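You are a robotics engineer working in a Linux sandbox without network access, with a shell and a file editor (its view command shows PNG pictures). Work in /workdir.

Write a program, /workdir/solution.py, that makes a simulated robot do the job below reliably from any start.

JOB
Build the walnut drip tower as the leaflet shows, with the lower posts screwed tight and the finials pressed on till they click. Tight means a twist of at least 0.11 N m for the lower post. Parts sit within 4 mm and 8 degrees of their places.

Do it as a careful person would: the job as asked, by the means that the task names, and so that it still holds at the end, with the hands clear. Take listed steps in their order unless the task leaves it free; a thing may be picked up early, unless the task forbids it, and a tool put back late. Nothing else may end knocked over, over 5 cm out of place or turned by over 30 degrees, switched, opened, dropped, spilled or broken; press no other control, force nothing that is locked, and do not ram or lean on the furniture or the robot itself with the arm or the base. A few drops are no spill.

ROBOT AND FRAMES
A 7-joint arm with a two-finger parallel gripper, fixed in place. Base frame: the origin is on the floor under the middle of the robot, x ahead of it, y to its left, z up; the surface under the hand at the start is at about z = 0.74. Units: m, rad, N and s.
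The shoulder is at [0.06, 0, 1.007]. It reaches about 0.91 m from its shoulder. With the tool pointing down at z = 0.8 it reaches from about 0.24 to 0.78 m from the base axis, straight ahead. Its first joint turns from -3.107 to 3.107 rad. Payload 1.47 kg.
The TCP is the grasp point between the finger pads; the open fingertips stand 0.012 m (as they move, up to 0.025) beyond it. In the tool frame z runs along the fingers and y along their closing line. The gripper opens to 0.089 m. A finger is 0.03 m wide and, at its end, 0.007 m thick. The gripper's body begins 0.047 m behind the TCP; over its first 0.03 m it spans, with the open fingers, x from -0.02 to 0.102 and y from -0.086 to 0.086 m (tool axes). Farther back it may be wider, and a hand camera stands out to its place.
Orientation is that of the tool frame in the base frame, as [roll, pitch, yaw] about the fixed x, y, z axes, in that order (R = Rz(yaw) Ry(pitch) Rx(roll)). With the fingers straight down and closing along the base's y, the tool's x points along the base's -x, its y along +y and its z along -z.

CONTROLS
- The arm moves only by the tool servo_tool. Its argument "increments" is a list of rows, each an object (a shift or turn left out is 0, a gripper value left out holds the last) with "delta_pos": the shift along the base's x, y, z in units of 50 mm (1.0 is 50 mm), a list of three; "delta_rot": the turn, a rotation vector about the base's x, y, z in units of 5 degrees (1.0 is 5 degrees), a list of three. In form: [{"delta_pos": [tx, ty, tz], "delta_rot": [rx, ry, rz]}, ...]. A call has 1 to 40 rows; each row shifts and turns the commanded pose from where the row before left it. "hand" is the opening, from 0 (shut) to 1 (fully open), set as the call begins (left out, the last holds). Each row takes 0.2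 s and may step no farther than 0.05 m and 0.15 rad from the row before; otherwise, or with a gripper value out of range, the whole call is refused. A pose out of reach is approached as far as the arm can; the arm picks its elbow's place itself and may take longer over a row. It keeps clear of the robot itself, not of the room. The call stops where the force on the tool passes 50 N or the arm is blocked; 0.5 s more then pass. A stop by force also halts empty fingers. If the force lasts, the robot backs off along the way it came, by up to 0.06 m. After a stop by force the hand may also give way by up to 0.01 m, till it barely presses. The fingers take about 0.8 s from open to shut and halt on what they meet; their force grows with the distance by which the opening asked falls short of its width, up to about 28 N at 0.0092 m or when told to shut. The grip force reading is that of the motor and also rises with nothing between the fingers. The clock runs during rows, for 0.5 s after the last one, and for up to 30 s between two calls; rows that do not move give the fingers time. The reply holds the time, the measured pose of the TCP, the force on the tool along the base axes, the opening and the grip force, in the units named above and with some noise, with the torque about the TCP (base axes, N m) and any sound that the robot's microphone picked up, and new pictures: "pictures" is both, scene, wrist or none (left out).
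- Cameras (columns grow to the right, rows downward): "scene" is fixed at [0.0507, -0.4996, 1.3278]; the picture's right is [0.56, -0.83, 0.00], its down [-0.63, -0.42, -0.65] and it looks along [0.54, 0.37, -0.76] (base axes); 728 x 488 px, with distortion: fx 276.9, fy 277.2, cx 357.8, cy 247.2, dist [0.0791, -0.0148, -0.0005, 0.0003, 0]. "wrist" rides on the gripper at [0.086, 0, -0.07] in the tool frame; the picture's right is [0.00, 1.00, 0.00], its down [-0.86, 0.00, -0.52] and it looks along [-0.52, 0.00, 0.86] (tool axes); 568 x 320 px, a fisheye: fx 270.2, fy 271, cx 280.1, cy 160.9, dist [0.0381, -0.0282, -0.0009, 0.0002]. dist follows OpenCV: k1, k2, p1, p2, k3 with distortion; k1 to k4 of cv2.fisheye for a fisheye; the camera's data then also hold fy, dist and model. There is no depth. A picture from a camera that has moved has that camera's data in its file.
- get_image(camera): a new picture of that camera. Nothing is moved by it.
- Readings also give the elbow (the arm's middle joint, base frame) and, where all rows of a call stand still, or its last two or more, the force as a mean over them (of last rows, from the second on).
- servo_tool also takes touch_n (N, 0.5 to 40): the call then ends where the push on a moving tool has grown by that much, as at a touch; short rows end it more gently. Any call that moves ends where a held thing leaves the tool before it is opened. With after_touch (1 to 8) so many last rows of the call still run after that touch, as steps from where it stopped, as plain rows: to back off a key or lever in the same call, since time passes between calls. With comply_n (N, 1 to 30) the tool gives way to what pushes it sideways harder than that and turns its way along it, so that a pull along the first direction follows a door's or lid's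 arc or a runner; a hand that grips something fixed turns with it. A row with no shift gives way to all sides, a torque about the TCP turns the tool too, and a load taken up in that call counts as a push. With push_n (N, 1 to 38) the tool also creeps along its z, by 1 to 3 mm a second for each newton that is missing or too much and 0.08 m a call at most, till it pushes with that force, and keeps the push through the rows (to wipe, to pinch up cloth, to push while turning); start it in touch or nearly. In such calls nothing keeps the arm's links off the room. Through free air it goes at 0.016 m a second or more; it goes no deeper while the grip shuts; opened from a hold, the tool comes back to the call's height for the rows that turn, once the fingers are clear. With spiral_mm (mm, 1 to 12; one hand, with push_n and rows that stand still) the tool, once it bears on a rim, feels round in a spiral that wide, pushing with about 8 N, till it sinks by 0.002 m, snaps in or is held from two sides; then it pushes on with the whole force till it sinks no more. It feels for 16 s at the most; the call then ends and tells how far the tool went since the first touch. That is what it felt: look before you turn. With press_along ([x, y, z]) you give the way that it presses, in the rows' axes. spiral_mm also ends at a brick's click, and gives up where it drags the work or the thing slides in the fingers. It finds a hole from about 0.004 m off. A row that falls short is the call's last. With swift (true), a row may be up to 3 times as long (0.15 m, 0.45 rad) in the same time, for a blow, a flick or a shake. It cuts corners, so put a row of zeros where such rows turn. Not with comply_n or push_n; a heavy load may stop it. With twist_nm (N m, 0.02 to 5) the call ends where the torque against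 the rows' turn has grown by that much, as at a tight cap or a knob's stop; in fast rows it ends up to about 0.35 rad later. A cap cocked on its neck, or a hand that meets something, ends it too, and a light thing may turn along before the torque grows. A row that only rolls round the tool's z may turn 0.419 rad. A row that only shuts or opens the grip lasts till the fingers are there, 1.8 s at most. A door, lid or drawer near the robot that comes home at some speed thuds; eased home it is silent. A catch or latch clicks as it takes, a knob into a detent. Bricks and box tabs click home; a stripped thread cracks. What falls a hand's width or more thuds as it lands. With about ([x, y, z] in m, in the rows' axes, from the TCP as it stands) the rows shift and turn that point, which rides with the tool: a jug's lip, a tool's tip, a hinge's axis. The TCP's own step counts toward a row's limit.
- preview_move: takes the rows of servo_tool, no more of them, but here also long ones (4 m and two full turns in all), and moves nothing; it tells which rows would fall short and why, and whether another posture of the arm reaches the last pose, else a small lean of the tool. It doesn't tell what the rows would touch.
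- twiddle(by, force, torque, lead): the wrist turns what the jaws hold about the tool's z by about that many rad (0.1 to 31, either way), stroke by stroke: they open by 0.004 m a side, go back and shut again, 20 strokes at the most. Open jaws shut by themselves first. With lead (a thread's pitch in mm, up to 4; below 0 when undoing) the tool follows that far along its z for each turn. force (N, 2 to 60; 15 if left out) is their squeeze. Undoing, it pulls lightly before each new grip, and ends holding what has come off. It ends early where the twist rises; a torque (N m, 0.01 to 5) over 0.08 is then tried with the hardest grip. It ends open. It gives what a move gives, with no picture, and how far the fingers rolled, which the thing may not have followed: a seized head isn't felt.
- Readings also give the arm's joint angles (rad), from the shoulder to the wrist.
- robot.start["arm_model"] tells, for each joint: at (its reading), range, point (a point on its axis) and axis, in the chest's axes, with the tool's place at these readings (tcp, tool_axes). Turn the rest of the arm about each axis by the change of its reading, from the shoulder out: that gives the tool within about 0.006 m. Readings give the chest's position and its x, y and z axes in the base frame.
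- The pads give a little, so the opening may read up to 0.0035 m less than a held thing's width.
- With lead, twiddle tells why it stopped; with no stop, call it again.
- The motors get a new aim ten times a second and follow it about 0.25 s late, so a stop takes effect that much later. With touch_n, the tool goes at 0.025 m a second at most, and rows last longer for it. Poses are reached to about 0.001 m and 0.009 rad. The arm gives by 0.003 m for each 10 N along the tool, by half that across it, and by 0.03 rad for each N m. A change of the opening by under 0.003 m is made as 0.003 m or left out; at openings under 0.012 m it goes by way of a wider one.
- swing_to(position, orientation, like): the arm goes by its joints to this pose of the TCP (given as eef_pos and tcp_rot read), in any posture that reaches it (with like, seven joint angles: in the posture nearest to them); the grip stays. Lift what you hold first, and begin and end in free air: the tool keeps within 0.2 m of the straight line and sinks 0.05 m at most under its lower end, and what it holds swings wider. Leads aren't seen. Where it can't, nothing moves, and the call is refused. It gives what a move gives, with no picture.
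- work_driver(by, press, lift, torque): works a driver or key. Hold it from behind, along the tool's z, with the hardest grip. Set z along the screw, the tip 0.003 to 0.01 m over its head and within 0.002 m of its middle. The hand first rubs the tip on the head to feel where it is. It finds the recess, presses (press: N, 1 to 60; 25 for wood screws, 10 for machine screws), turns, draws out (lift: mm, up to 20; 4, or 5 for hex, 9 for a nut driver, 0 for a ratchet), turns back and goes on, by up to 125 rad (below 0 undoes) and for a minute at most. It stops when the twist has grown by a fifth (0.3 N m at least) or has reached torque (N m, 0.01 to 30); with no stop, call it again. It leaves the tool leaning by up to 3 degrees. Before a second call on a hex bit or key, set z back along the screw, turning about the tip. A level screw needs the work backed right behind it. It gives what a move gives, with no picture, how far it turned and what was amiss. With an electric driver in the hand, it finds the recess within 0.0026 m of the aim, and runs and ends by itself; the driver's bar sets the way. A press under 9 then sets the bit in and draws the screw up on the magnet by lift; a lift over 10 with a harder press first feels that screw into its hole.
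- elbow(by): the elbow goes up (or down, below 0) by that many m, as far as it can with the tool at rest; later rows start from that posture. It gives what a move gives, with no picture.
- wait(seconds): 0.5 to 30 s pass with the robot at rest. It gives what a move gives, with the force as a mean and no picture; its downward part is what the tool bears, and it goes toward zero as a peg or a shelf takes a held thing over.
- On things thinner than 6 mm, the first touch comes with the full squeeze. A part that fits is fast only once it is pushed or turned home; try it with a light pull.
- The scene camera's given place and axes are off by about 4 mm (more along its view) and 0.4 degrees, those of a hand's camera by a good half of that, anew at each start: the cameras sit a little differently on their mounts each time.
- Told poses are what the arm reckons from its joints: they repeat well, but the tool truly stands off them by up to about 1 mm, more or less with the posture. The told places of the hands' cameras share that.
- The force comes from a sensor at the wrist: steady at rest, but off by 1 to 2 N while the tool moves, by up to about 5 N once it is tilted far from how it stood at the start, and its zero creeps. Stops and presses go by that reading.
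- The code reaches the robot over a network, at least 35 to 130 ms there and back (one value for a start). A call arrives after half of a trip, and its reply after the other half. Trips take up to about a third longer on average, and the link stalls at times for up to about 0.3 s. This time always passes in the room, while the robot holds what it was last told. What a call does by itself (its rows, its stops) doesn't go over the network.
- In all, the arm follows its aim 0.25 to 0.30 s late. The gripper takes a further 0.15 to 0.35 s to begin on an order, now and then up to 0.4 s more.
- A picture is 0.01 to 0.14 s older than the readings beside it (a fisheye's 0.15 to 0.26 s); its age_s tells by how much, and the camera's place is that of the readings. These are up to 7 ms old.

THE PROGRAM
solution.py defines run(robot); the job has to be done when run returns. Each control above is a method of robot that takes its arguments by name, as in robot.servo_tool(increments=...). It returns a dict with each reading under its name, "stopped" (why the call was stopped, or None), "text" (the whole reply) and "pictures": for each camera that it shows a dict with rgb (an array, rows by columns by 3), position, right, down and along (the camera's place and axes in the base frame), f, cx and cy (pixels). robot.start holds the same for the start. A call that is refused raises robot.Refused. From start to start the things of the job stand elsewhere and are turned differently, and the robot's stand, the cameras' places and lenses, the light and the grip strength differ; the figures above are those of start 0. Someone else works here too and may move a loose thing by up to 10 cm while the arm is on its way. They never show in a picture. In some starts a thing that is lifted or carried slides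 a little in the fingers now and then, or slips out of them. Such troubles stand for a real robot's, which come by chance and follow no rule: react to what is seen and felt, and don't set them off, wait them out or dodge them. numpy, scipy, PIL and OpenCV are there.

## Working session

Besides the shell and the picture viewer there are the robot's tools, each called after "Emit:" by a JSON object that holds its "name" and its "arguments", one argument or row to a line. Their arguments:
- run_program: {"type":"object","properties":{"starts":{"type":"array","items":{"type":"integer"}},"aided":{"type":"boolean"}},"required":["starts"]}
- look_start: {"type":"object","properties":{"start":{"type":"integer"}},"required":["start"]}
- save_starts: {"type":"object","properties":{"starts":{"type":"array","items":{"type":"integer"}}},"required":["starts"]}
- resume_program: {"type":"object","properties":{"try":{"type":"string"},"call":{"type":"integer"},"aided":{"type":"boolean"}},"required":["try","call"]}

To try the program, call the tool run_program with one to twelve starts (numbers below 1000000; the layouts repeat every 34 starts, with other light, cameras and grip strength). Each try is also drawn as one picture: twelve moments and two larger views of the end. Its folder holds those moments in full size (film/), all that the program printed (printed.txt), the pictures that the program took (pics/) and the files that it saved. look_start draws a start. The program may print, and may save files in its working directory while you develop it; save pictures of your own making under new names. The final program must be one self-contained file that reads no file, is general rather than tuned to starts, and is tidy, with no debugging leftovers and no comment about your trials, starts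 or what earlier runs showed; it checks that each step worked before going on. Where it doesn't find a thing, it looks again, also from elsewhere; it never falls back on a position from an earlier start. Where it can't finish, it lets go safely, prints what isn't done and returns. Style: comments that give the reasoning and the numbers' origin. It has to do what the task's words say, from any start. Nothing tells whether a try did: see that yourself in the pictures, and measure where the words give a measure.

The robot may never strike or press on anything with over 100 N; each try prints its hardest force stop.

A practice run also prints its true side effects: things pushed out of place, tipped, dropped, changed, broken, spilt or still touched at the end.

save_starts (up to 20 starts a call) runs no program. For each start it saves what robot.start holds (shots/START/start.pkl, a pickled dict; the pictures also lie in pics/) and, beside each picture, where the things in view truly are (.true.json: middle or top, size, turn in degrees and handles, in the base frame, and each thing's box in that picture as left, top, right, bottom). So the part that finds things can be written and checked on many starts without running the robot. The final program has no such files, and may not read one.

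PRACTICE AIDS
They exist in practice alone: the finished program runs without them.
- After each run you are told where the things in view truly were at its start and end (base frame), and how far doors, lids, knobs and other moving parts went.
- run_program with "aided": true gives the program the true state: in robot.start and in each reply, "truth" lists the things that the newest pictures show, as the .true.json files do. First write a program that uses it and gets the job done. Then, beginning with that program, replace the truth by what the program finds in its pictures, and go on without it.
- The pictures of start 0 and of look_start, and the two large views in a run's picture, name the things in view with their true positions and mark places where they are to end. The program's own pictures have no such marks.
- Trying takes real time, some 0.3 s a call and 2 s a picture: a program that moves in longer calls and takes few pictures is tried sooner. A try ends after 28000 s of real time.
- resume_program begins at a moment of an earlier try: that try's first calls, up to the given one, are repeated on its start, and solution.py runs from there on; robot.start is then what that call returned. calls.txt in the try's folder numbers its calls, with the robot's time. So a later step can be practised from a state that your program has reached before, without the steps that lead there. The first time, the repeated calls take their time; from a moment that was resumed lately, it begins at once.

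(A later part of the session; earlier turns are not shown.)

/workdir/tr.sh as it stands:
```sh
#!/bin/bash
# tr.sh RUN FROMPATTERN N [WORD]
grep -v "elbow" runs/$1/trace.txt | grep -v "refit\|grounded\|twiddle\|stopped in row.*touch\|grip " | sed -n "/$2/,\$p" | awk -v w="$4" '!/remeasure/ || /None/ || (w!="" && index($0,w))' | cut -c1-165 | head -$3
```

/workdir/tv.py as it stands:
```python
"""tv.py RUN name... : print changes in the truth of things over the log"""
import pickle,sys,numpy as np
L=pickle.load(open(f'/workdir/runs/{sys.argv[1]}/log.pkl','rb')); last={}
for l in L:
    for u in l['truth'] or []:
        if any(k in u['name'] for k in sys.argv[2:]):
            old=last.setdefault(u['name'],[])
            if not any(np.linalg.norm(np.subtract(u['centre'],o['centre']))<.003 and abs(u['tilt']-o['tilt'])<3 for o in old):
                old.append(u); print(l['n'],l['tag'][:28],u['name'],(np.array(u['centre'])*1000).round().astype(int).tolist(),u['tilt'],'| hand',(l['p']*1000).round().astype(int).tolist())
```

```bash
cd /workdir; ./tr.sh 025_start81 "==== step 15" 230 "seat ring"
```

```text
[321 1132] ==== step 15 seat ring cpu 435 q3 0.093
[321 1132] plan seat ring pick [15.   0.3  0. ] cost 0.0 0.0 at [627.6 125.4 755.3] tilt 0
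[323 1142]   remeasure seat ring 2 [ 1.1  0.  -1.1] tilt 0.3 r 0.76 z 746.2
[323 1142]   remeasure seat ring 1 [0.4 0.3 0.6] tilt 0.3 r 0.77 z 746.9
[328 1148]   hold [ 0.3  0.4 -0.1] [-0.  -0.2 -0. ] support 0.73 w 0.0151 err [-0.1 -1.   0.1] truetilt 0
[329 1153]     servo_tool 1079.8 [-0.5  0.1 -0.3] heard: thud / stopped in row 12: the held thing left the tool
[330 1155] PRINT Step 15: the seat ring has slipped out of the fingers.
[330 1155] hunt seat ring [ 610.4  221.9 1053. ] cpu 441
[333 1161]   remeasure seat ring 3 None
[336 1200]   close 2 seat ring [751.6 281.1 757.7] tilt 10 r 0.70 err [-0.4 -0.9 -6.3] truetilt 180
[336 1200]   tracked seat ring [750.8 280.7 764.2] tilt 180 r 0.61 err [-1.2 -1.3  0.2] truetilt 180
[336 1200]   FOUND [750.8 280.7 764.2] tilt 180 r 0.61 err [-1.2 -1.3  0.2] truetilt 180 cpu 470
[336 1200] ==== step 15 seat ring cpu 471 q3 0.386
[336 1200] plan seat ring pick [87.4 67.6 -0.1] cost 3.03 4.67 at [750.8 280.7 764.2] tilt 180
[339 1217]   remeasure seat ring 2 [-0.5 -1.8  0.4] tilt 179.0 r 0.59 z 772.6
[339 1217]   remeasure seat ring 1 [-0.1  0.1 -0.8] tilt 179.7 r 0.61 z 771.8
[344 1225]   SLID [-8.5 -0.8  5.9] [0.  5.1 0.1] support 0.57 w 0.04 err [-1.2 -0.3 -7.2] truetilt 179
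[344 1225]   set down at tilt 72
[344 1225] PRINT Step 15: the seat ring sits too askew in the fingers.
[344 1225]   set down at tilt 80
[345 1232]   hold [-0.  -0.1 -0. ] [0. 0. 0.] support 0.21 w 0.0397 
[349 1240]   remeasure seat ring 1 None
[350 1242] PRINT Step 15: the seat ring was laid down to be taken anew.
[350 1242] hunt seat ring [513.2 162.3 766.5] cpu 481
[354 1250]   remeasure seat ring 3 None
[357 1279]   close 2 seat ring [567.2 320.5 797.8] tilt 93 r 0.49 NOT TRUE
[361 1302]   close 3 seat ring [524.3 341.9 785.1] tilt 100 r 0.29 NOT TRUE
[361 1302]   tracked seat ring [571.6 329.6 799.7] tilt 84 r 0.33 NOT TRUE
[375 1340]   remeasure seat ring 10 None
[377 1384]   close 2 seat ring [749.8 279.4 765.4] tilt 180 r 0.58 err [-1.2 -1.6  1.4] truetilt 180
[377 1384]   tracked seat ring [749.9 279.3 763.4] tilt 180 r 0.62 err [-1.1 -1.7 -0.6] truetilt 180
[377 1384]   FOUND [749.9 279.3 763.4] tilt 180 r 0.62 err [-1.1 -1.7 -0.6] truetilt 180 cpu 570
[377 1384] ==== step 15 seat ring cpu 570 q3 0.12
[377 1384] plan seat ring pick [59.4 67.6 -0. ] cost 3.03 4.38 at [749.9 279.3 763.4] tilt 180
[380 1402]   remeasure seat ring 2 [-1.  -1.   1.4] tilt 179.0 r 0.60 z 772.8
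[380 1402]   remeasure seat ring 1 [ 0.2  0.1 -0.8] tilt 179.6 r 0.62 z 772.0
[385 1410]   SLID [-27.3  -1.2  11.1] [0.1 1.3 0.2] support 0.48 w 0.0392 err [-1.4 -3.   6. ] truetilt 180
[385 1410]   set down at tilt 72
[385 1410] PRINT Step 15: the seat ring sits too askew in the fingers.
[385 1410]   set down at tilt 80
[386 1418]   SLID [10.5  0.2  1.6] [ -0.  -23.3  -0. ] support 0.23 w 0.0392 
[388 1428]   hold [-0.3 -0.4 -0.3] [ 0.  -0.1  0. ] support 0.2 w 0.0392 
[391 1435]   remeasure seat ring 1 None
[392 1437] PRINT Step 15: the seat ring was laid down to be taken anew.
[392 1437] hunt seat ring [513.2 162.3 766.5] cpu 585
[397 1447]   remeasure seat ring 3 None
[401 1477]   close 3 seat ring [525.6 363.1 783.1] tilt 106 r 0.27 NOT TRUE
[401 1477]   tracked seat ring [522.5 370.3 788.1] tilt 95 r 0.25 NOT TRUE
[413 1514]   remeasure seat ring 10 None
[415 1558]   close 2 seat ring [749.8 280.6 764.5] tilt 180 r 0.58 err [-0.2 -0.4  0.5] truetilt 180
[415 1558]   tracked seat ring [749.5 279.1 763.5] tilt 180 r 0.65 err [-0.5 -1.9 -0.5] truetilt 180
[415 1558]   FOUND [749.5 279.1 763.5] tilt 180 r 0.65 err [-0.5 -1.9 -0.5] truetilt 180 cpu 671
[415 1558] ==== step 15 seat ring cpu 671 q3 0.195
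[415 1558] plan seat ring pick [59.4 67.5 -0. ] cost 3.33 4.78 at [749.5 279.1 763.5] tilt 180
[418 1576]   remeasure seat ring 2 [-0.9 -0.4  0.5] tilt 179.8 r 0.65 z 772.1
[418 1576]   remeasure seat ring 1 [-0.2 -0.2  0.4] tilt 179.8 r 0.63 z 772.4
[423 1584]   hold [-0.7  0.6  0.4] [ 0.   0.1 -0. ] support 0.51 w 0.0392 err [-0.7 -2.9  0.4] truetilt 180
[423 1584]   set down at tilt 72
[425 1595]   hold [-0.5  0.4 -0.3] [-0.  -0.2 -0. ] support 0.24 w 0.0392 
[429 1603]   remeasure seat ring 1 None
[430 1605] PRINT Step 15: the seat ring was laid down to be taken anew.
[430 1605] hunt seat ring [258.6 459.3 771.5] cpu 685
[435 1615]   remeasure seat ring 3 None
[440 1643]   close 3 seat ring [216.  665.9 763.1] tilt 62 r 0.47 NOT TRUE
[444 1664]   close 3 seat ring [252.  670.7 763.6] tilt 54 r 0.38 NOT TRUE
[444 1664]   tracked seat ring [247.  676.1 761.9] tilt 44 r 0.34 NOT TRUE
[461 1704]   remeasure seat ring 10 None
[465 1749]   close 2 seat ring [750.1 280.9 768.1] tilt 174 r 0.58 err [ 0.1 -0.1  4.1] truetilt 180
[465 1749]   tracked seat ring [750.4 279.7 768.3] tilt 180 r 0.58 err [ 0.4 -1.3  4.3] truetilt 180
[465 1749]   FOUND [750.4 279.7 768.3] tilt 180 r 0.58 err [ 0.4 -1.3  4.3] truetilt 180 cpu 755
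[465 1749] ==== step 15 seat ring cpu 755 q3 2.773
[465 1749] plan seat ring pick [71.4 67.6 -0. ] cost 3.03 5.26 at [750.4 279.7 768.3] tilt 180
[469 1774]   remeasure seat ring 2 [-0.8 -1.1  0.1] tilt 179.2 r 0.65 z 776.4
[469 1774]   remeasure seat ring 1 [0.  0.  0.1] tilt 179.4 r 0.61 z 776.4
[474 1781]   SLID [-3.6 -0.2  1.5] [0.  4.1 0. ] support 0.49 w 0.04 err [-0.4 -1.7  1.9] truetilt 180
[474 1781]   set down at tilt 72
[474 1781] PRINT Step 15: the seat ring sits too askew in the fingers.
[474 1781]   set down at tilt 80
[476 1793]   SLID [1.  0.7 3.9] [-0.  -3.6 -0. ] support 0.49 w 0.0397 err [-13.1   6.2  30.8] truetilt 37
[480 1800]   remeasure seat ring 1 None
[481 1802] PRINT Step 15: the seat ring was laid down to be taken anew.
[481 1802] hunt seat ring [258.6 459.3 772.5] cpu 775
[485 1812]   remeasure seat ring 3 None
[488 1838]   close 3 seat ring [277.9 452.1 757.5] tilt 1 r 0.77 err [-0.1  0.1  3.5] truetilt 0
[488 1838]   tracked seat ring [278.3 452.2 756.3] tilt 0 r 0.65 err [0.3 0.2 2.3] truetilt 0
[488 1838]   FOUND [278.3 452.2 756.3] tilt 0 r 0.65 err [0.3 0.2 2.3] truetilt 0 cpu 790
[488 1838] ==== step 15 seat ring cpu 790 q3 2.655
[488 1838] plan seat ring pick [81.3  0.  -0. ] cost 0.0 0.27 at [278.3 452.2 756.3] tilt 0
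[491 1847]   remeasure seat ring 2 [-0.   0.7  1.2] tilt 0.2 r 0.79 z 749.4
[491 1847]   remeasure seat ring 1 [0.  0.3 0.4] tilt 0.4 r 0.80 z 749.9
[496 1854]   hold [-1.   0.3 -1.5] [-0.3 -0.   0.1] support 0.68 w 0.0151 err [1.3 0.6 2.2] truetilt 0
[497 1861]   hold [-0.3  1.1 -1.9] [-0.3 -0.2  0. ] support 0.73 w 0.0151 err [-0.3 -1.6  2.7] truetilt 1
[505 1869]   NOT IN [ 0.3  1.2 10.8] [-0.7  0.7 -0.8] [-59.8   0.3   0.3]
[506 1871]   SLID [ 0.8  0.5 -3.6] [-0.2  0.9  0. ] support 0.69 w 0.0151 err [-0.2 -2.1  3.8] truetilt 2
[512 1878]   inserted [-0.   0.1  4.8] [-0.3  0.4 -0.7] [-59.8  -1.1   0.5]
[516 1885]   remeasure seat ring 2 [ 0.4 -1.5  4.1] tilt 0.4 r 0.74 z 1024.1
[520 1894]   remeasure seat ring 3 [-0.1 -0.8  4.1] tilt 0.2 r 0.75 z 1024.2
[520 1894] PRINT Step 15: the seat ring sits askew.
[520 1894] ==== step 15 seat ring cpu 795 q3 2.663
[520 1894] plan seat ring pick [52.3 -0.2 -0. ] cost 0.0 0.12 at [ 554.2  359.2 1032.2] tilt 0
[522 1899]   remeasure seat ring 2 [0.7 0.9 0.8] tilt 0.4 r 0.78 z 1025.0
[522 1899]   remeasure seat ring 1 [ 0.   0.1 -0. ] tilt 0.5 r 0.72 z 1025.0
[527 1906]   hold [ 0.4 -0.1  0.3] [-0.1 -0.2 -0. ] support 0.7 w 0.0149 err [ 1.  -0.3  4.8] truetilt 0
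[528 1912]   hold [1.3 0.3 0.4] [-0.1 -0.3 -0.1] support 0.73 w 0.0149 err [-0.2 -1.7  4.3] truetilt 1
[534 1919]   inserted [ 0.6 -0.   4.6] [-0.3  0.6 -0.7] [-90.2   0.5   0.3]
[538 1925]   remeasure seat ring 2 [0.1 0.5 4.3] tilt 0.9 r 0.72 z 1024.4
[541 1934]   remeasure seat ring 3 [0.2 1.1 4. ] tilt 0.4 r 0.75 z 1024.0
[541 1934] PRINT Step 15: the seat ring sits askew.
[541 1934] ==== step 15 seat ring cpu 798 q3 2.623
[541 1934] plan seat ring pick [82.1  0.  -0.4] cost 0.0 0.38 at [ 554.4  359.8 1032. ] tilt 0
[543 1940]   remeasure seat ring 2 [0.5 0.9 0.4] tilt 0.3 r 0.80 z 1024.5
[543 1940]   remeasure seat ring 1 [-0.   0.4  0.5] tilt 0.4 r 0.77 z 1024.9
[548 1946]   hold [ 0.4 -0.2 -0. ] [ 0.  -0.3 -0. ] support 0.72 w 0.0157 err [-0.  -0.   4.6] truetilt 0
[549 1949]   hold [ 0.5  0.2 -0.2] [-0.  -0.3 -0. ] support 0.73 w 0.0157 err [ 0.4 -1.2  4.6] truetilt 0
[555 1957]   inserted [ 0.2 -0.1  4.6] [-0.4  0.5 -0.1] [29.4  0.5  0.1]
[558 1962]   remeasure seat ring 2 [-0.1 -0.8  3.9] tilt 0.2 r 0.73 z 1023.9
[562 1969]   remeasure seat ring 3 [-0.8 -1.   3.9] tilt 0.4 r 0.75 z 1023.9
[562 1969] PRINT Step 15: the seat ring sits askew.
[562 1969] ==== step 15 seat ring cpu 802 q3 2.662
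[562 1969] plan seat ring pick [53.2  0.3 -0.3] cost 0.0 0.22 at [ 553.4  359.  1031.9] tilt 0
[564 1974]   remeasure seat ring 2 [0.7 1.1 1. ] tilt 0.4 r 0.74 z 1024.9
[564 1974]   remeasure seat ring 1 [ 0.   0.1 -0.3] tilt 0.5 r 0.73 z 1024.6
[569 1981]   hold [-0.   0.   0.1] [-0.  -0.3 -0. ] support 0.69 w 0.0157 err [0.8 0.  5. ] truetilt 0
[570 1986]   hold [0.7 0.3 0.7] [ 0.1 -0.3 -0. ] support 0.72 w 0.0157 err [ 0.5 -1.9  3.9] truetilt 0
[576 1993]   inserted [0.2 0.1 4.3] [-0.2  0.7 -0.2] [-74.2   0.2  -0. ]
[580 1999]   remeasure seat ring 2 [-0.4  0.4  4.1] tilt 0.2 r 0.76 z 1024.1
[584 2009]   remeasure seat ring 3 [-0.5  0.9  4.2] tilt 0.4 r 0.74 z 1024.3
[584 2009] PRINT Step 15: the seat ring sits askew.
[584 2009] ==== step 15 seat ring cpu 805 q3 2.876
[584 2009] plan seat ring pick [21.9  0.3 -0.1] cost 0.0 0.21 at [ 553.3  359.9 1032.3] tilt 0
[586 2015]   remeasure seat ring 2 [1.1 0.2 0.2] tilt 0.3 r 0.76 z 1024.5
[586 2015]   remeasure seat ring 1 [0.1 0.2 0.5] tilt 0.6 r 0.73 z 1024.9
[591 2022]   hold [ 0.2  0.1 -0.2] [-0.  -0.3 -0. ] support 0.72 w 0.0151 err [ 0.5 -0.9  4.4] truetilt 0
[592 2025]   hold [0.7 0.4 0.1] [ 0.  -0.3 -0. ] support 0.72 w 0.0151 err [ 0.  -1.5  4.4] truetilt 0
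[600 2034]   NOT IN [ 1.   1.  10.9] [-0.1  0.4 -0.7] [-53.1   0.2   0. ]
[601 2035]   hold [-0.  -0.1 -0.3] [-0.1 -0.   0. ] support 0.53 w 0.0151 err [ 0.8 -0.   2.8] truetilt 6
[633 2072]   NOT IN [-0.5  1.4 10.7] [ 0.   0.5 -0.5] [-53.1   0.2   0.2]
[634 2074]   hold [-0.5  0.1 -0.3] [-0.1 -0.   0. ] support 0.48 w 0.0151 err [0.3 0.3 2.4] truetilt 6
[732 2190] PRINT Step 15: the seat ring has slipped out of the fingers.
[732 2190] hunt seat ring [ 552.   361.8 1035.7] cpu 808
[737 2200]   remeasure seat ring 3 [2.3 1.2 3.8] tilt 0.5 r 0.75 z 1023.8
[740 2244]   close 3 seat ring [ 554.   360.  1031.8] tilt 0 r 0.75 err [ 0.  -1.   3.8] truetilt 0
[740 2244]   tracked seat ring [ 554.3  360.2 1031.1] tilt 0 r 0.60 err [ 0.3 -0.8  3.1] truetilt 0
[740 2244]   FOUND [ 554.3  360.2 1031.1] tilt 0 r 0.60 err [ 0.3 -0.8  3.1] truetilt 0 cpu 848
[740 2244] ==== step 15 seat ring cpu 848 q3 2.609
[740 2244] plan seat ring pick [81.   0.1 -0.1] cost 0.0 0.4 at [ 554.3  360.2 1031.1] tilt 0
[742 2251]   remeasure seat ring 2 [-0.   1.1  1.6] tilt 0.4 r 0.82 z 1024.7
[742 2251]   remeasure seat ring 1 [-0.   0.2  0.1] tilt 0.6 r 0.80 z 1024.9
[747 2258]   hold [ 0.2 -0.   0.2] [-0.  -0.3 -0. ] support 0.69 w 0.0151 err [ 0.7 -0.2  4.4] truetilt 0
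[748 2262]     servo_tool 1082.1 [ 0.1  0.2 -0.4] stopped in row 17: the held thing left the tool
[749 2264] PRINT Step 15: the seat ring has slipped out of the fingers.
[749 2264] hunt seat ring [ 551.8  352.4 1055. ] cpu 850
[754 2273]   remeasure seat ring 3 [ 1.7 -3.8  4.6] tilt 4.7 r 0.37 z 1024.6
[757 2316]   close 3 seat ring [ 553.4  355.  1032.6] tilt 5 r 0.37 err [ 1.4 -0.  -2.4] truetilt 28
[757 2316]   tracked seat ring [ 552.5  354.1 1037.6] tilt 27 r 0.60 err [ 0.5 -0.9  2.6] truetilt 28
[757 2316]   FOUND [ 552.5  354.1 1037.6] tilt 27 r 0.60 err [ 0.5 -0.9  2.6] truetilt 28 cpu 891
[757 2316] ==== step 15 seat ring cpu 891 q3 2.534
[757 2316] plan seat ring pick [-104.4  -10.7    0. ] cost 1.04 1.63 at [ 552.5  354.1 1037.6] tilt 27
[761 2335]   remeasure seat ring 2 [-0.5 -1.   0.9] tilt 27.2 r 0.54 z 1031.3
[761 2335]   remeasure seat ring 1 [-0.  -0.1  0.3] tilt 26.9 r 0.58 z 1031.6
[767 2344] PRINT Step 15: the fingers have missed the seat ring.
[767 2344] hunt seat ring [ 552.1  353.1 1038.4] cpu 896
[771 2354]   remeasure seat ring 3 None
[775 2400]   close 2 seat ring [584.  351.7 782.6] tilt 87 r 0.45 NOT TRUE
[775 2400]   tracked seat ring [583.1 347.8 786.1] tilt 96 r 0.30 NOT TRUE
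[790 2436]   remeasure seat ring 9 [0.2 0.  5.8] tilt 1.7 r 0.29 z 1025.9
[793 2486]   close 3 seat ring [310.  741.4 760.3] tilt 40 r 0.56 NOT TRUE
[794 2495]   close 1 seat ring [396.6 831.1 760.2] tilt 40 r 0.53 NOT TRUE
[795 2498]   close 1 seat ring [357.1 786.9 762.2] tilt 41 r 0.51 NOT TRUE
[795 2498]   tracked seat ring [320.1 749.2 761. ] tilt 44 r 0.20 NOT TRUE
[795 2498]   FOUND [583.1 347.8 786.1] tilt 96 r 0.30 NOT TRUE cpu 1019
[795 2498] ==== step 15 seat ring cpu 1020 q3 2.625
[795 2498]   nudge seat ring False
[795 2498] PRINT Step 15: the seat ring can't be grasped where it is.
[795 2498] hunt seat ring [583.1 347.8 786.1] cpu 1043
[798 2532]   remeasure seat ring 3 None
[802 2577]   close 3 seat ring [533.1 372.1 778. ] tilt 37 r 0.35 NOT TRUE
[805 2598]   close 2 seat ring [578.5 340.6 804.1] tilt 101 r 0.29 NOT TRUE
[805 2598]   tracked seat ring [576.4 339.1 799.1] tilt 67 r 0.31 NOT TRUE
[822 2640]   remeasure seat ring 10 [ 1.1 -2.4  2.4] tilt 1.1 r 0.38 z 1022.5
[825 2687]   close 3 seat ring [252.6 679.3 759.3] tilt 48 r 0.39 NOT TRUE
[826 2694]   close 1 seat ring [369.9 854.2 757.9] tilt 42 r 0.35 NOT TRUE
[830 2713]   close 3 seat ring [ 552.8  356.4 1030.5] tilt 1 r 0.30 err [ 0.8  1.4 -4.5] truetilt 29
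[830 2713]   tracked seat ring [ 552.1  353.8 1037.5] tilt 28 r 0.48 err [ 0.1 -1.2  2.5] truetilt 29
[830 2713]   FOUND [ 552.1  353.8 1037.5] tilt 28 r 0.48 err [ 0.1 -1.2  2.5] truetilt 29 cpu 1156
[830 2713] PRINT Giving up: the seat ring could not be set in place. Not in place: seat ring, drip valve, water glass, lid
```

```bash
cd /workdir; python3 tv.py 025_start81 "seat ring" | tail -40
```

```text
3 visit<survey<take_stock<<mod white seat ring [629, 127, 754] 0 | hand [160, 275, 1046]
3 visit<survey<take_stock<<mod white seat ring [682, 74, 754] 0 | hand [160, 275, 1046]
133 take<mount<<module><_run_cod white seat ring [681, 73, 790] 0 | hand [679, 91, 816]
134 mount<<module><_run_code<_ru white seat ring [553, 360, 915] 0 | hand [542, 375, 942]
141 let_go<mount<<module><_run_c white seat ring [554, 360, 890] 0 | hand [543, 375, 938]
328 take<mount<<module><_run_cod white seat ring [629, 126, 789] 0 | hand [624, 144, 816]
331 visit<look_round<hunt<recove white seat ring [752, 282, 764] 180 | hand [580, 118, 1176]
344 take<put_aside<<genexpr><mou white seat ring [751, 281, 797] 179 | hand [750, 264, 824]
475 set_down<free_hand<<module>< white seat ring [258, 459, 793] 77 | hand [286, 444, 806]
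480 let_go<set_down<free_hand<<m white seat ring [278, 452, 754] 0 | hand [307, 431, 822]
496 take<mount<<module><_run_cod white seat ring [278, 450, 789] 0 | hand [260, 454, 816]
497 mount<<module><_run_code<_ru white seat ring [555, 360, 1051] 1 | hand [572, 369, 1079]
514 let_go<mount<<module><_run_c white seat ring [554, 360, 1028] 0 | hand [571, 369, 1079]
527 take<mount<<module><_run_cod white seat ring [554, 361, 1063] 0 | hand [540, 372, 1095]
570 mount<<module><_run_code<_ru white seat ring [553, 361, 1049] 0 | hand [572, 365, 1080]
601 set_in<mount<<module><_run_c white seat ring [552, 360, 1051] 6 | hand [568, 372, 1081]
750 visit<look_round<hunt<recove white seat ring [552, 355, 1035] 28 | hand [547, 245, 1176]
```

```bash
cd /workdir; ./tr.sh 025_start101 "==== step 16" 170 "valve" | grep -v "close \|tracked"; python3 tv.py 025_start101 "valve" | tail -30
```

```text
[320 917] ==== step 16 drip valve cpu 182 q3 0.152
[320 917] plan drip valve pick [-60.   -7.8  -0.4] cost 0.32 0.91 at [ 374.5 -582.7  766.9] tilt 0
[322 945]   remeasure drip valve 2 [ 0.6 -0.6 -2.5] tilt 0.1 r 0.73 z 740.3
[322 945]   remeasure drip valve 1 [-0.2  0.4 -0.5] tilt 0.2 r 0.70 z 739.7
[327 953]   hold [-0.  -0.3 -0.1] [-0.2 -0.1  0. ] support 0.56 w 0.0477 err [-0.5  1.1  0.6] truetilt 1
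[327 953]   set down at tilt 61
[329 960]   hold [1.3 0.7 0.3] [-0.1  0.   0. ] support 0.46 w 0.0471 err [ 0.2  0.5 -4.2] truetilt 63
[333 966]   remeasure drip valve 1 None
[334 969] PRINT Step 16: the drip valve was laid down to be taken anew.
[334 969] hunt drip valve [ 413.6 -474.8  760. ] cpu 205
[337 976]   remeasure drip valve 3 None
[340 1003]   FOUND [ 411.  -473.5  799.8] tilt 63 r 0.44 err [-1.   1.5  0.8] truetilt 63 cpu 221
[340 1003] ==== step 16 drip valve cpu 221 q3 0.272
[340 1003] plan drip valve pick [ 28.9 -55.1   0. ] cost 0.62 1.06 at [ 411.  -473.5  799.8] tilt 63
[341 1014]   remeasure drip valve 1 [ 0.9 -0.1 -0.1] tilt 63.2 r 0.59 z 788.9
[341 1014]   remeasure drip valve 1 [-0. -0.  0.] tilt 63.2 r 0.59 z 788.9
[346 1022]   hold [-0.  -0.7  0.4] [0.  0.2 0. ] support 0.56 w 0.0471 err [-0.6  1.2  1.1] truetilt 62
[347 1028]   hold [-0.6 -0.3  0.3] [-0.   0.2  0. ] support 0.63 w 0.0471 err [-0.8  2.3 -0.3] truetilt 1
[352 1034]   inserted [ 0.5 -0.9  0.1] [ 0.  -0.6  1.2] [-60.    8.1   0.2]
[354 1038] ==== step 16 drip valve cpu 229 q3 0.033
[354 1038] plan drip valve pick [-60.    0.2   0.2] cost 0.3 1.12 at [ 374.1 -584.5  764.2] tilt 0
[356 1054]   remeasure drip valve 2 [ 1.  -0.3  0.9] tilt 0.9 r 0.69 z 741.0
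[356 1054]   remeasure drip valve 1 [-0.6  0.6 -0.6] tilt 1.0 r 0.68 z 740.4
[361 1062]   hold [-0.1 -0.6  0.1] [-0.  -0.1 -0. ] support 0.64 w 0.0471 err [-0.7  1.1 -0. ] truetilt 0
[361 1062]   set down at tilt 61
[363 1069]   SLID [ 7.7  0.6 -1.2] [-0.   6.6  0. ] support 0.65 w 0.0471 err [-0.2  1.6  0.6] truetilt 68
[365 1072]   SLID [ 9.3 -0.2 -5.1] [ 0.2  7.2 -0. ] support 0.6 w 0.0467 err [0.3 1.4 0.3] truetilt 68
[366 1074]   hold [-0.1  0.4 -0.1] [-0.   0.2  0. ] support 0.46 w 0.0467 err [ -0.5   1.  -12.1] truetilt 68
[370 1080]   remeasure drip valve 1 None
[371 1082] PRINT Step 16: the drip valve was laid down to be taken anew.
[371 1082] hunt drip valve [ 413.6 -474.8  760. ] cpu 245
[375 1091]   remeasure drip valve 3 None
[378 1118]   FOUND [ 415.1 -475.4  797.7] tilt 61 r 0.45 err [-0.9  1.6  0.7] truetilt 61 cpu 261
[378 1118] ==== step 16 drip valve cpu 261 q3 0.538
[378 1118] plan drip valve pick [ 31.3 -53.2   0. ] cost 0.62 1.01 at [ 415.1 -475.4  797.7] tilt 61
[379 1129]   remeasure drip valve 1 [ 1.   0.  -0.2] tilt 61.3 r 0.59 z 785.9
[379 1129]   remeasure drip valve 1 [-0.  0.  0.] tilt 61.3 r 0.58 z 785.9
[384 1137]   hold [-0.4 -0.7  0.3] [0.  0.2 0. ] support 0.6 w 0.0471 err [0.2 1.3 1.4] truetilt 61
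[385 1142]   hold [-0.6  0.   0.5] [-0.1  0.2 -0. ] support 0.63 w 0.0471 err [-0.3  2.   0.1] truetilt 1
[390 1149]   inserted [ 0.7 -0.5  0.4] [0.1 0.2 2.4] [-60.    7.9   0.1]
[392 1152] ==== step 16 drip valve cpu 270 q3 0.283
[392 1152] plan drip valve pick [-82.5  -7.9   0. ] cost 0.62 1.25 at [ 374.6 -583.1  764.5] tilt 0
[394 1171]   remeasure drip valve 2 [ 0.1 -0.7  0.5] tilt 0.9 r 0.70 z 740.8
[394 1171]   remeasure drip valve 1 [-0.  -0.1  0.1] tilt 0.8 r 0.69 z 740.9
[399 1178]   hold [-0.2  0.2  0.2] [-0.1 -0.1  0. ] support 0.6 w 0.0471 err [0.3 1.7 0.2] truetilt 0
[399 1178]   set down at tilt 61
[400 1182]     servo_tool 853.1 [-0.1 -1.  -0.2] stopped in row 12: the held thing left the tool
[401 1184] PRINT Step 16: the drip valve has slipped out of the fingers.
[401 1184] hunt drip valve [ 402.9 -521.1  820.6] cpu 286
[405 1191]   remeasure drip valve 3 None
[411 1222]   FOUND [ 429.3 -530.5  764.2] tilt 74 r 0.48 err [-0.7  1.5  0.2] truetilt 73 cpu 302
[411 1222] ==== step 16 drip valve cpu 302 q3 0.387
[411 1222] plan drip valve pick [114.1 -22.4  21.1] cost 2.47 5.64 at [ 429.3 -530.5  764.2] tilt 74
[413 1235]   remeasure drip valve 2 [-0.4  1.9 -2.2] tilt 66.7 r 0.49 z 752.4
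[413 1235]   remeasure drip valve 1 [-1.3  0.1 -1.8] tilt 62.1 r 0.46 z 748.9
[418 1243]   hold [-2.5 -0.1 -0.4] [ 0.  -0.1  0. ] support 0.74 w 0.0471 err [-0.1  1.6 -1.7] truetilt 73
[420 1251]   SLID [-6.9 -0.9 -3.8] [ 0.  -6.5  0. ] support 0.69 w 0.0471 err [-1.7  2.   0.6] truetilt 6
[422 1254]   hold [-0.1  0.  -0.3] [0. 0. 0.] support 0.72 w 0.0471 err [-1.9  1.7  0.1] truetilt 1
[427 1261]   inserted [ 0.9 -1.   0.4] [-0.9  0.1  3.1] [-22.4  56.6  -0.3]
[429 1264] ==== step 16 drip valve cpu 311 q3 0.44
[429 1264] plan drip valve pick [-59.9   0.3  -0.1] cost 0.47 1.32 at [ 375.1 -581.8  764.5] tilt 0
[431 1287]   remeasure drip valve 2 [2.  0.  0.5] tilt 0.9 r 0.67 z 740.9
[431 1287]   remeasure drip valve 1 [-0.5  0.5 -0.6] tilt 0.4 r 0.67 z 740.3
[436 1295]   hold [-0.  -0.2  0.2] [-0.2 -0.1  0. ] support 0.6 w 0.0481 err [-0.3  1.4  0.2] truetilt 1
[436 1295]   set down at tilt 61
[437 1300]     servo_tool 852.8 [-2.8  1.2 -0.1] the forearm leant on something, up to 44 N / heard: pop, pop / hardest press of base, trunk or arm so far: 37 N / st
[438 1301]     wait 852.9 [-2.8  1.2 -0.3] the forearm leant on something, up to 8 N / hardest press of base, trunk or arm so far: 37 N / stops so far: 1
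[438 1301] PRINT Step 16: the arm was stopped on its way.
[438 1301]   set down at tilt 61
[439 1310]     servo_tool 808.2 [-0.1 -1.3 -1.5] the forearm leant on something, up to 8 N / hardest press of base, trunk or arm so far: 37 N / stops so far: 1
[439 1310]   hold [ 0.8 -0.7  0.4] [-0.2  0.   0. ] support 0.65 w 0.0481 err [-1.1  2.  -0.8] truetilt 61
[441 1314]     wait 782.9 [-0.2 -1.4 -0.3] hardest press of base, trunk or arm so far: 37 N / stops so far: 1
[442 1316]     servo_tool 782.9 [-0.1 -1.2 -0.3] hardest press of base, trunk or arm so far: 37 N / stops so far: 1
[443 1317]     servo_tool 793.4 [-0.1 -1.2 -0.4] hardest press of base, trunk or arm so far: 37 N / stops so far: 1
[443 1317]   remeasure drip valve 1 None
[444 1319]     servo_tool 833.4 [-0.1 -1.2 -0.6] hardest press of base, trunk or arm so far: 37 N / stops so far: 1
[444 1319] PRINT Step 16: the drip valve was laid down to be taken anew.
[444 1319] hunt drip valve [ 427.4 -339.7  760. ] cpu 333
[445 1322]     servo_tool 1015.7 [-0.1 -0.6  0. ] hardest press of base, trunk or arm so far: 37 N / stops so far: 1
[446 1324]     servo_tool 935.1 [ 0.1 -0.6  0.1] hardest press of base, trunk or arm so far: 37 N / stops so far: 1
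[447 1326]     servo_tool 1016.1 [-0.1 -0.7 -0.1] hardest press of base, trunk or arm so far: 37 N / stops so far: 1
[448 1327]   remeasure drip valve 3 None
[449 1347]     servo_tool 848.9 [ 0.3 -0.4 -0.3] hardest press of base, trunk or arm so far: 37 N / stops so far: 1
[450 1352]     servo_tool 849.0 [-0.4  0.2 -0.2] hardest press of base, trunk or arm so far: 37 N / stops so far: 1
[452 1357]     servo_tool 848.7 [-0.1  0.   0. ] hardest press of base, trunk or arm so far: 37 N / stops so far: 1
[452 1357]   FOUND [ 433.2 -344.1  760.8] tilt 60 r 0.55 err [-0.8  0.9  0.8] truetilt 61 cpu 350
[452 1357] ==== step 16 drip valve cpu 350 q3 0.763
[452 1357] plan drip valve pick [ 7.7 51.6  0. ] cost 0.79 1.55 at [ 433.2 -344.1  760.8] tilt 60
[453 1368]     servo_tool 808.1 [ 0.4 -1.3 -0.6] hardest press of base, trunk or arm so far: 37 N / stops so far: 1
[454 1371]     servo_tool 795.9 [ 0.3 -1.4 -0.5] hardest press of base, trunk or arm so far: 37 N / stops so far: 1
[455 1372]   remeasure drip valve 2 [0.  0.  0.2] tilt 61.3 r 0.65 z 749.4
[455 1372]   remeasure drip valve 1 [ 0.2  0.1 -1.4] tilt 60.6 r 0.72 z 747.7
[456 1373]     servo_tool 789.9 [ 0.2 -1.2 -0.7] hardest press of base, trunk or arm so far: 37 N / stops so far: 1
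[457 1374]     servo_tool 781.3 [ 0.1 -1.3 -0.5] hardest press of base, trunk or arm so far: 37 N / stops so far: 1
[458 1375]     servo_tool 778.0 [ 0.2 -1.2 -0.7] hardest press of base, trunk or arm so far: 37 N / stops so far: 1
[459 1378]     servo_tool 777.9 [ 0.1 -1.1 -0.6] hardest press of base, trunk or arm so far: 37 N / stops so far: 1
[460 1380]     servo_tool 831.8 [ 0.4 -1.3 -1.9] hardest press of base, trunk or arm so far: 37 N / stops so far: 1
[460 1380]   hold [ 0.2 -0.4 -0.1] [-0.2  0.3  0. ] support 0.69 w 0.0477 err [-0.9  1.  -0.1] truetilt 61
[461 1386]     servo_tool 858.3 [ 0.2 -0.3 -1.7] hardest press of base, trunk or arm so far: 37 N / stops so far: 1
[461 1386]   hold [-0.   0.9  0.2] [-0.1  0.   0. ] support 0.57 w 0.0477 err [-0.5  1.4  0.4] truetilt 0
[462 1388]     servo_tool 826.5 [ 0.2 -0.4 -1.3] hardest press of base, trunk or arm so far: 37 N / stops so far: 1
[463 1389]     servo_tool 825.1 [ 0.3 -0.3 -1.6] hardest press of base, trunk or arm so far: 37 N / stops so far: 1
[464 1390]     servo_tool 823.4 [ 0.4 -0.4 -1.5] hardest press of base, trunk or arm so far: 37 N / stops so far: 1
[465 1391]     servo_tool 821.3 [ 0.4 -0.4 -1.6] hardest press of base, trunk or arm so far: 37 N / stops so far: 1
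[466 1393]     servo_tool 805.7 [0.1 0.3 1.9] hardest press of base, trunk or arm so far: 37 N / stops so far: 1
[466 1393]   inserted [ 0.1  0.  -0.3] [0.1 0.3 1.9] [-142.6   -8.1    0.1]
[467 1394]     servo_tool 803.8 [ 0.3 -0.2 -0.4] hardest press of base, trunk or arm so far: 37 N / stops so far: 1
[468 1396]     servo_tool 829.0 [ 0.3 -0.3 -0.6] hardest press of base, trunk or arm so far: 37 N / stops so far: 1
[468 1396] ==== step 16 drip valve cpu 358 q3 -0.337
[468 1396] plan drip valve pick [-60.1  15.9   0.1] cost 0.94 1.32 at [ 374.2 -582.9  763.8] tilt 0
[469 1422]     servo_tool 850.7 [ 0.2 -0.3 -0.2] hardest press of base, trunk or arm so far: 37 N / stops so far: 1
[470 1424]     servo_tool 830.9 [ 0.  -0.5  0. ] hardest press of base, trunk or arm so far: 37 N / stops so far: 1
[470 1424]   remeasure drip valve 2 [-0.3  1.   0.9] tilt 2.1 r 0.74 z 740.7
[470 1424]   remeasure drip valve 1 [-0.2  0.5 -0.4] tilt 3.2 r 0.74 z 740.3
[471 1426]     servo_tool 826.8 [ 0.2 -0.3  0. ] hardest press of base, trunk or arm so far: 37 N / stops so far: 1
[472 1427]     servo_tool 810.2 [ 0.  -0.6  0. ] hardest press of base, trunk or arm so far: 37 N / stops so far: 1
[473 1428]     servo_tool 804.1 [ 0.2 -0.3  0. ] hardest press of base, trunk or arm so far: 37 N / stops so far: 1
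[474 1430]     servo_tool 804.1 [ 0.1 -0.3  0.2] hardest press of base, trunk or arm so far: 37 N / stops so far: 1
[475 1432]     servo_tool 858.9 [ 0.1 -0.1 -1.2] hardest press of base, trunk or arm so far: 37 N / stops so far: 1
[475 1432]   SLID [-3.  -0.   0.7] [-0.  -2.9 -0. ] support 0.74 w 0.0471 err [-1.   2.8 -1.4] truetilt 0
[475 1432]   set down at tilt 61
[476 1437]     servo_tool 823.7 [-3.3 -2.8 17.9] hardest press of base, trunk or arm so far: 37 N / stops so far: 1
[476 1437] PRINT Step 16: the arm was stopped on its way.
[476 1437]   set down at tilt 61
[477 1445]     servo_tool 798.6 [ 0.2 -1.3  2.2] hardest press of base, trunk or arm so far: 37 N / stops so far: 1
[477 1445] PRINT Step 16: the arm was stopped on its way.
[477 1445]   set down at tilt 61
[478 1448]     servo_tool 807.7 [ 0.5 -1.  -2.3] hardest press of base, trunk or arm so far: 37 N / stops so far: 1
[478 1448]   hold [-0.5  0.3 -0.1] [0.  0.1 0. ] support 0.39 w 0.0471 err [  1.6   1.7 -21. ] truetilt 120
[480 1453]     wait 781.3 [ 0.5 -1.4 -0.9] hardest press of base, trunk or arm so far: 37 N / stops so far: 1
[481 1455]     servo_tool 781.3 [ 0.4 -0.9 -0.8] hardest press of base, trunk or arm so far: 37 N / stops so far: 1
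[482 1456]     servo_tool 802.7 [ 0.7 -0.9 -1. ] hardest press of base, trunk or arm so far: 37 N / stops so far: 1
[482 1456]   remeasure drip valve 1 None
[483 1458]     servo_tool 842.4 [ 0.6 -0.9 -1.1] hardest press of base, trunk or arm so far: 37 N / stops so far: 1
[483 1458] PRINT Step 16: the drip valve was laid down to be taken anew.
[483 1458] hunt drip valve [ 427.4 -339.7  760. ] cpu 385
[484 1463]     servo_tool 1015.8 [ 0.  -0.6  0. ] hardest press of base, trunk or arm so far: 37 N / stops so far: 1
[485 1465]     servo_tool 935.9 [ 0.3 -0.6  0. ] hardest press of base, trunk or arm so far: 37 N / stops so far: 1
[486 1467]     servo_tool 1016.1 [-0.1 -0.4  0. ] hardest press of base, trunk or arm so far: 37 N / stops so far: 1
[486 1467]   remeasure lid 3 None
[486 1467]   remeasure drip valve 3 None
[487 1485]     servo_tool 865.9 [ 0.4 -0.3 -0.5] hardest press of base, trunk or arm so far: 37 N / stops so far: 1
[488 1489]     servo_tool 865.7 [-0.1 -0.1 -0.4] hardest press of base, trunk or arm so far: 37 N / stops so far: 1
[489 1493]     servo_tool 865.5 [ 0.  -0.1 -0.1] hardest press of base, trunk or arm so far: 37 N / stops so far: 1
[489 1493]   FOUND [ 410.4 -357.2  776.9] tilt 161 r 0.55 err [-0.6  1.8  0.9] truetilt 162 cpu 400
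[489 1493] hunt lid [ 346.5 -383.1  761.7] cpu 400
[490 1499]     servo_tool 1015.1 [ 0.  -0.6  0. ] hardest press of base, trunk or arm so far: 37 N / stops so far: 1
[492 1502]     servo_tool 935.8 [ 0.  -0.8  0.2] hardest press of base, trunk or arm so far: 37 N / stops so far: 1
[494 1505]     servo_tool 1015.3 [-0.1 -0.6  0.2] hardest press of base, trunk or arm so far: 37 N / stops so far: 1
[495 1506]   remeasure lid 3 None
[496 1521]     servo_tool 849.3 [ 0.5 -0.5 -0.4] hardest press of base, trunk or arm so far: 37 N / stops so far: 1
[497 1526]     servo_tool 849.5 [-0.2  0.1 -0.5] hardest press of base, trunk or arm so far: 37 N / stops so far: 1
[499 1533]     servo_tool 848.4 [-0.2  0.1  0.1] hardest press of base, trunk or arm so far: 37 N / stops so far: 1
[499 1533]   FOUND [ 362.6 -363.3  760.8] tilt 0 r 0.58 err [-0.4  1.7  0.8] truetilt 0 cpu 418
[499 1533] ==== step 16 drip valve cpu 418 q3 0.216
[499 1533] plan drip valve pick [-172.5  -34.     0. ] cost 1.34 2.52 at [ 410.4 -357.2  776.9] tilt 161
[500 1563]     servo_tool 834.6 [ 0.6 -1.  -0.5] hardest press of base, trunk or arm so far: 37 N / stops so far: 1
[501 1565]     servo_tool 817.8 [ 0.5 -1.  -0.5] hardest press of base, trunk or arm so far: 37 N / stops so far: 1
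3 visit<survey<take_stock<<mod drip valve [376, -584, 764] 0 | hand [298, -510, 1046]
327 take<put_aside<<genexpr><mou drip valve [376, -584, 819] 1 | hand [376, -584, 855]
328 set_down<put_aside<<genexpr> drip valve [414, -477, 799] 63 | hand [442, -461, 812]
346 take<put_in_holder<mount<<mo drip valve [412, -475, 854] 62 | hand [443, -457, 875]
362 set_down<put_aside<<genexpr> drip valve [416, -476, 797] 68 | hand [448, -456, 812]
384 take<put_in_holder<mount<<mo drip valve [415, -476, 851] 61 | hand [446, -458, 874]
385 put_in_holder<mount<<module> drip valve [374, -585, 816] 1 | hand [373, -582, 857]
402 visit<look_round<hunt<recove drip valve [430, -532, 764] 73 | hand [296, -513, 1016]
418 take<put_in_holder<mount<<mo drip valve [430, -532, 819] 73 | hand [425, -498, 841]
419 put_in_holder<mount<<module> drip valve [374, -582, 814] 6 | hand [365, -579, 856]
439 set_down<free_hand<<module>< drip valve [429, -341, 785] 61 | hand [394, -340, 808]
443 let_go<set_down<free_hand<<m drip valve [434, -345, 760] 61 | hand [375, -339, 793]
460 take<put_in_holder<mount<<mo drip valve [434, -344, 814] 61 | hand [396, -348, 832]
478 set_down<free_hand<<module>< drip valve [426, -340, 804] 120 | hand [399, -355, 808]
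482 let_go<set_down<free_hand<<m drip valve [411, -359, 776] 162 | hand [383, -364, 803]
506 take<put_aside<<genexpr><mou drip valve [411, -357, 831] 162 | hand [399, -358, 829]
508 set_down<put_aside<<genexpr> drip valve [481, 261, 791] 79 | hand [478, 262, 803]
513 let_go<set_down<put_aside<<g drip valve [492, 259, 765] 74 | hand [519, 241, 814]
527 take<put_in_holder<mount<<mo drip valve [492, 259, 819] 75 | hand [460, 278, 839]
539 let_go<put_in_holder<mount<< drip valve [355, -582, 754] 61 | hand [403, -561, 834]
559 take<put_in_holder<mount<<mo drip valve [354, -582, 809] 61 | hand [320, -593, 828]
577 set_down<put_aside<<genexpr> drip valve [418, -476, 799] 63 | hand [435, -447, 811]
582 let_go<set_down<put_aside<<g drip valve [422, -470, 793] 69 | hand [447, -426, 823]
```

```bash
cd /workdir; head -c 1500 runs/025_start81/calls.txt; echo; ls runs/025_start81 | grep -v "state_\|close_"; for r in runs/025_*; do echo $r $(grep -o "q3 .*" $r/trace.txt | awk '{printf "%.1f ", $2}'); done; grep -n "grip 39\|grip 50" runs/02*/trace.txt | head -20
```

```text
1 1.4 s servo_tool
2 4.9 s swing_to
3 7.7 s servo_tool
4 8.8 s elbow
5 11.4 s servo_tool
6 14.1 s servo_tool
7 16.7 s servo_tool
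8 19.4 s servo_tool
9 22.0 s servo_tool
10 24.7 s servo_tool
11 25.8 s elbow
12 28.4 s servo_tool
13 31.5 s servo_tool
14 32.4 s elbow
15 35.1 s servo_tool
16 62.0 s servo_tool
17 64.3 s servo_tool
18 68.0 s servo_tool
19 71.8 s servo_tool
20 110.0 s servo_tool
21 114.3 s servo_tool
22 118.5 s servo_tool
23 136.0 s servo_tool
24 137.2 s servo_tool
25 140.5 s servo_tool
26 141.7 s servo_tool
27 143.1 s servo_tool
28 144.9 s servo_tool
29 153.0 s servo_tool
30 154.4 s servo_tool
31 155.2 s servo_tool
32 156.0 s servo_tool
33 156.8 s servo_tool
34 158.5 s servo_tool
35 160.1 s wait
36 161.5 s servo_tool
37 163.9 s servo_tool
38 166.3 s servo_tool
39 168.4 s servo_tool
40 169.8 s servo_tool
41 173.1 s servo_tool
42 174.3 s servo_tool
43 175.5 s servo_tool
44 239.3 s twiddle
45 274.2 s twiddle
46 275.6 s servo_tool
47 278.0 s servo_tool
48 280.6 s servo_tool
49 291.2 s servo_tool
50 292.4 s servo_tool
51 295.6 s servo_tool
52 296.6 s servo_tool
53 298.1 s servo_tool
54 299.9 s servo_tool
55 305.4 s servo_tool
56 306.7 s servo_tool
57 307.5 s servo_tool
58 308.3 s servo_tool
59 309.1 s servo_tool
60 310.8 s servo_tool
61 374.1 s twiddle
62 418.7 s twiddle
63 419.5 s servo_tool
64 421.9 s servo_tool
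65 424.1 s servo_tool
66 432.0 s servo_tool
67 434.1 s servo_tool
68 437.4 s servo_tool
69 439.3 s servo_tool
70 468.8 s servo_tool
71 473.6 s servo_tool
72 47
calls.txt
film
film.png
log.pkl
pics
printed.txt
solution.py
trace.txt
runs/025_start101 -0.2 -0.5 0.0 -0.2 0.1 -0.0 0.2 -0.0 -0.1 -0.1 -0.1 0.0 -0.1 0.1 0.0 0.1 0.2 0.3 0.0 0.5 0.3 0.4 0.4 0.8 -0.3 0.2 0.7 -2.6 -3.0 -2.6
runs/025_start68 0.4 0.1 -0.2 -0.2 -0.2 0.1 -0.0 0.1 0.1 -0.1 -0.0 0.0 -0.0 -0.1 -0.0 0.1 -2.6 -2.5 -2.6 -2.5
runs/025_start73 -0.6 0.1 0.1 -0.2 0.0 0.2 0.1 0.1 1.9
runs/025_start76 -0.6 0.5 0.0 -0.0 -0.2 -0.0 0.1 0.0 -0.2 0.0 -0.3 -0.1 -0.1 0.1 -0.1 -0.1 -0.1 -0.0
runs/025_start79 0.2 0.2 0.2 0.2 -0.1 0.1 0.1 0.2 0.1 0.1 0.1 0.4 0.1 0.2 0.4 0.5 0.3 0.4 2.7 0.4 0.7 0.4
runs/025_start81 -0.1 -0.5 0.1 0.4 -0.1 -0.1 -0.4 0.3 0.2 0.2 0.2 0.2 0.0 0.3 0.1 0.3 0.1 0.0 0.1 0.4 0.1 0.2 2.8 2.7 2.7 2.6 2.7 2.9 2.6 2.5 2.6
runs/025_start86 0.5 0.1 0.2 0.1 0.2 -0.0 0.3 0.1 0.1 0.3 0.2 0.2 0.1 -0.2 0.2 -0.2 0.0 -0.0
runs/025_start88 0.3 -0.6 -0.6 -0.4 -0.5 -0.2 -0.2 -0.1 -0.2 -0.2 -0.2 -0.2 -0.3 -0.3 -0.7 -0.4 0.7 0.1 -0.4 -0.2
runs/025_start90 0.1 -0.5 0.3 0.1 0.0 0.4 0.4 0.4 0.3 0.4 0.2 0.4 0.6 0.6 0.5 0.4 0.4 2.6 2.1 2.8 2.6 1.6 1.6 1.5 1.6 1.6 1.6 1.6 1.6 1.5 1.5 1.6 1.5 1.5 1.6 1.6
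runs/025_start93 -0.4 -0.3 0.6 0.2 -0.1 0.0 -0.1 -0.2 -0.2 -0.2 -0.1 -0.1 0.1 -0.1 0.2 -0.0 0.0 -0.3 -0.2
runs/025_start95 0.2 0.3 0.2 0.2 -0.1 0.1 0.1 0.2 0.1 0.2 0.0 0.2 0.3 0.3 0.4 0.4 0.5 0.3 0.4
runs/025_start98 0.2 -0.2 -0.1 -0.1 -0.3 -0.3 -0.2 -0.3 -0.1 -0.1 -0.2 -0.2 -0.3 0.2 0.4 0.2 -0.4 0.3 -0.0
runs/025_start81/trace.txt:307:[343 1223]     grip 39.4 -> 40.5 1.0 [-0.1  0.3 -0.1]
runs/025_start81/trace.txt:340:[384 1408]     grip 39.4 -> 39.7 0.7 [-0.2  0.3 -0.3]
runs/025_start81/trace.txt:371:[422 1582]     grip 39.4 -> 39.2 1.0 [-0.4  0.5 -0.3]
runs/025_start81/trace.txt:411:[473 1779]     grip 39.4 -> 40.0 1.0 [-0.1  0.6 -0.8]
runs/025_start81/trace.txt:582:[765 2341]     grip 50.0 -> 48.9 1.1 [ 0.1  0.4 -0.2]
```

```bash
cd /workdir; cat pv.py; cat t_plan.py | head -40; export OMP_NUM_THREADS=1; python3 pv.py 025_start101:335,336,337,340
```

```text
"""pv.py OUT RUN:N[,N..] ... : logged pictures with the believed things drawn in"""
exec(open('/workdir/ov.py').read())
ims=[]
for a in sys.argv[1:]:
    run,ns=a.split(':'); ns=[int(x) for x in ns.split(',')]
    L=pickle.load(open(f'/workdir/runs/{run}/log.pkl','rb'))
    for n in ns:
        l=min(L,key=lambda l:abs(l['n']-n)); cam=Camera(); cam.fix=l['state']['fix']
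        v=View(cam,dict(l['pic'],rgb=cv2.imdecode(l['jpg'],1)),Pose(l['p'],l['R']),l['w']); im=big(v,1.2)
        T=[_unpack(x) for k in ('fixtures','loose') for x in l['state'][k]]; T=[t for t in T if t.shape.colour and np.linalg.norm((t.middle-l['p'])[:2])<.3]
        if l['state']['held']: h=_unpack(l['state']['held']); T.append(Thing(h.shape,v.hand@h.pose))
        if T: dots(im,v.project(outline(T,v)[0][::2]),1.2,(0,0,255),0)
        cv2.putText(im,f"{run[4:]} {l['n']} {l['tag'][:30]}",(5,14),0,.5,(0,255,255)); ims.append(im)
cv2.imwrite('v/a.png',vs([hs(ims[k:k+2]) for k in range(0,len(ims),2)]))
exec(open('/workdir/dv.py').read())
class FB(Builder):
    def __init__(s): s.room,s.camera,s.held,s.trays,s.holders=Room(),Camera(),None,[],[]
def restore(run,call):
    b=FB(); _restore(b,pickle.load(open(f'/workdir/runs/{run}/state_{call}.pkl','rb'))); return b
```

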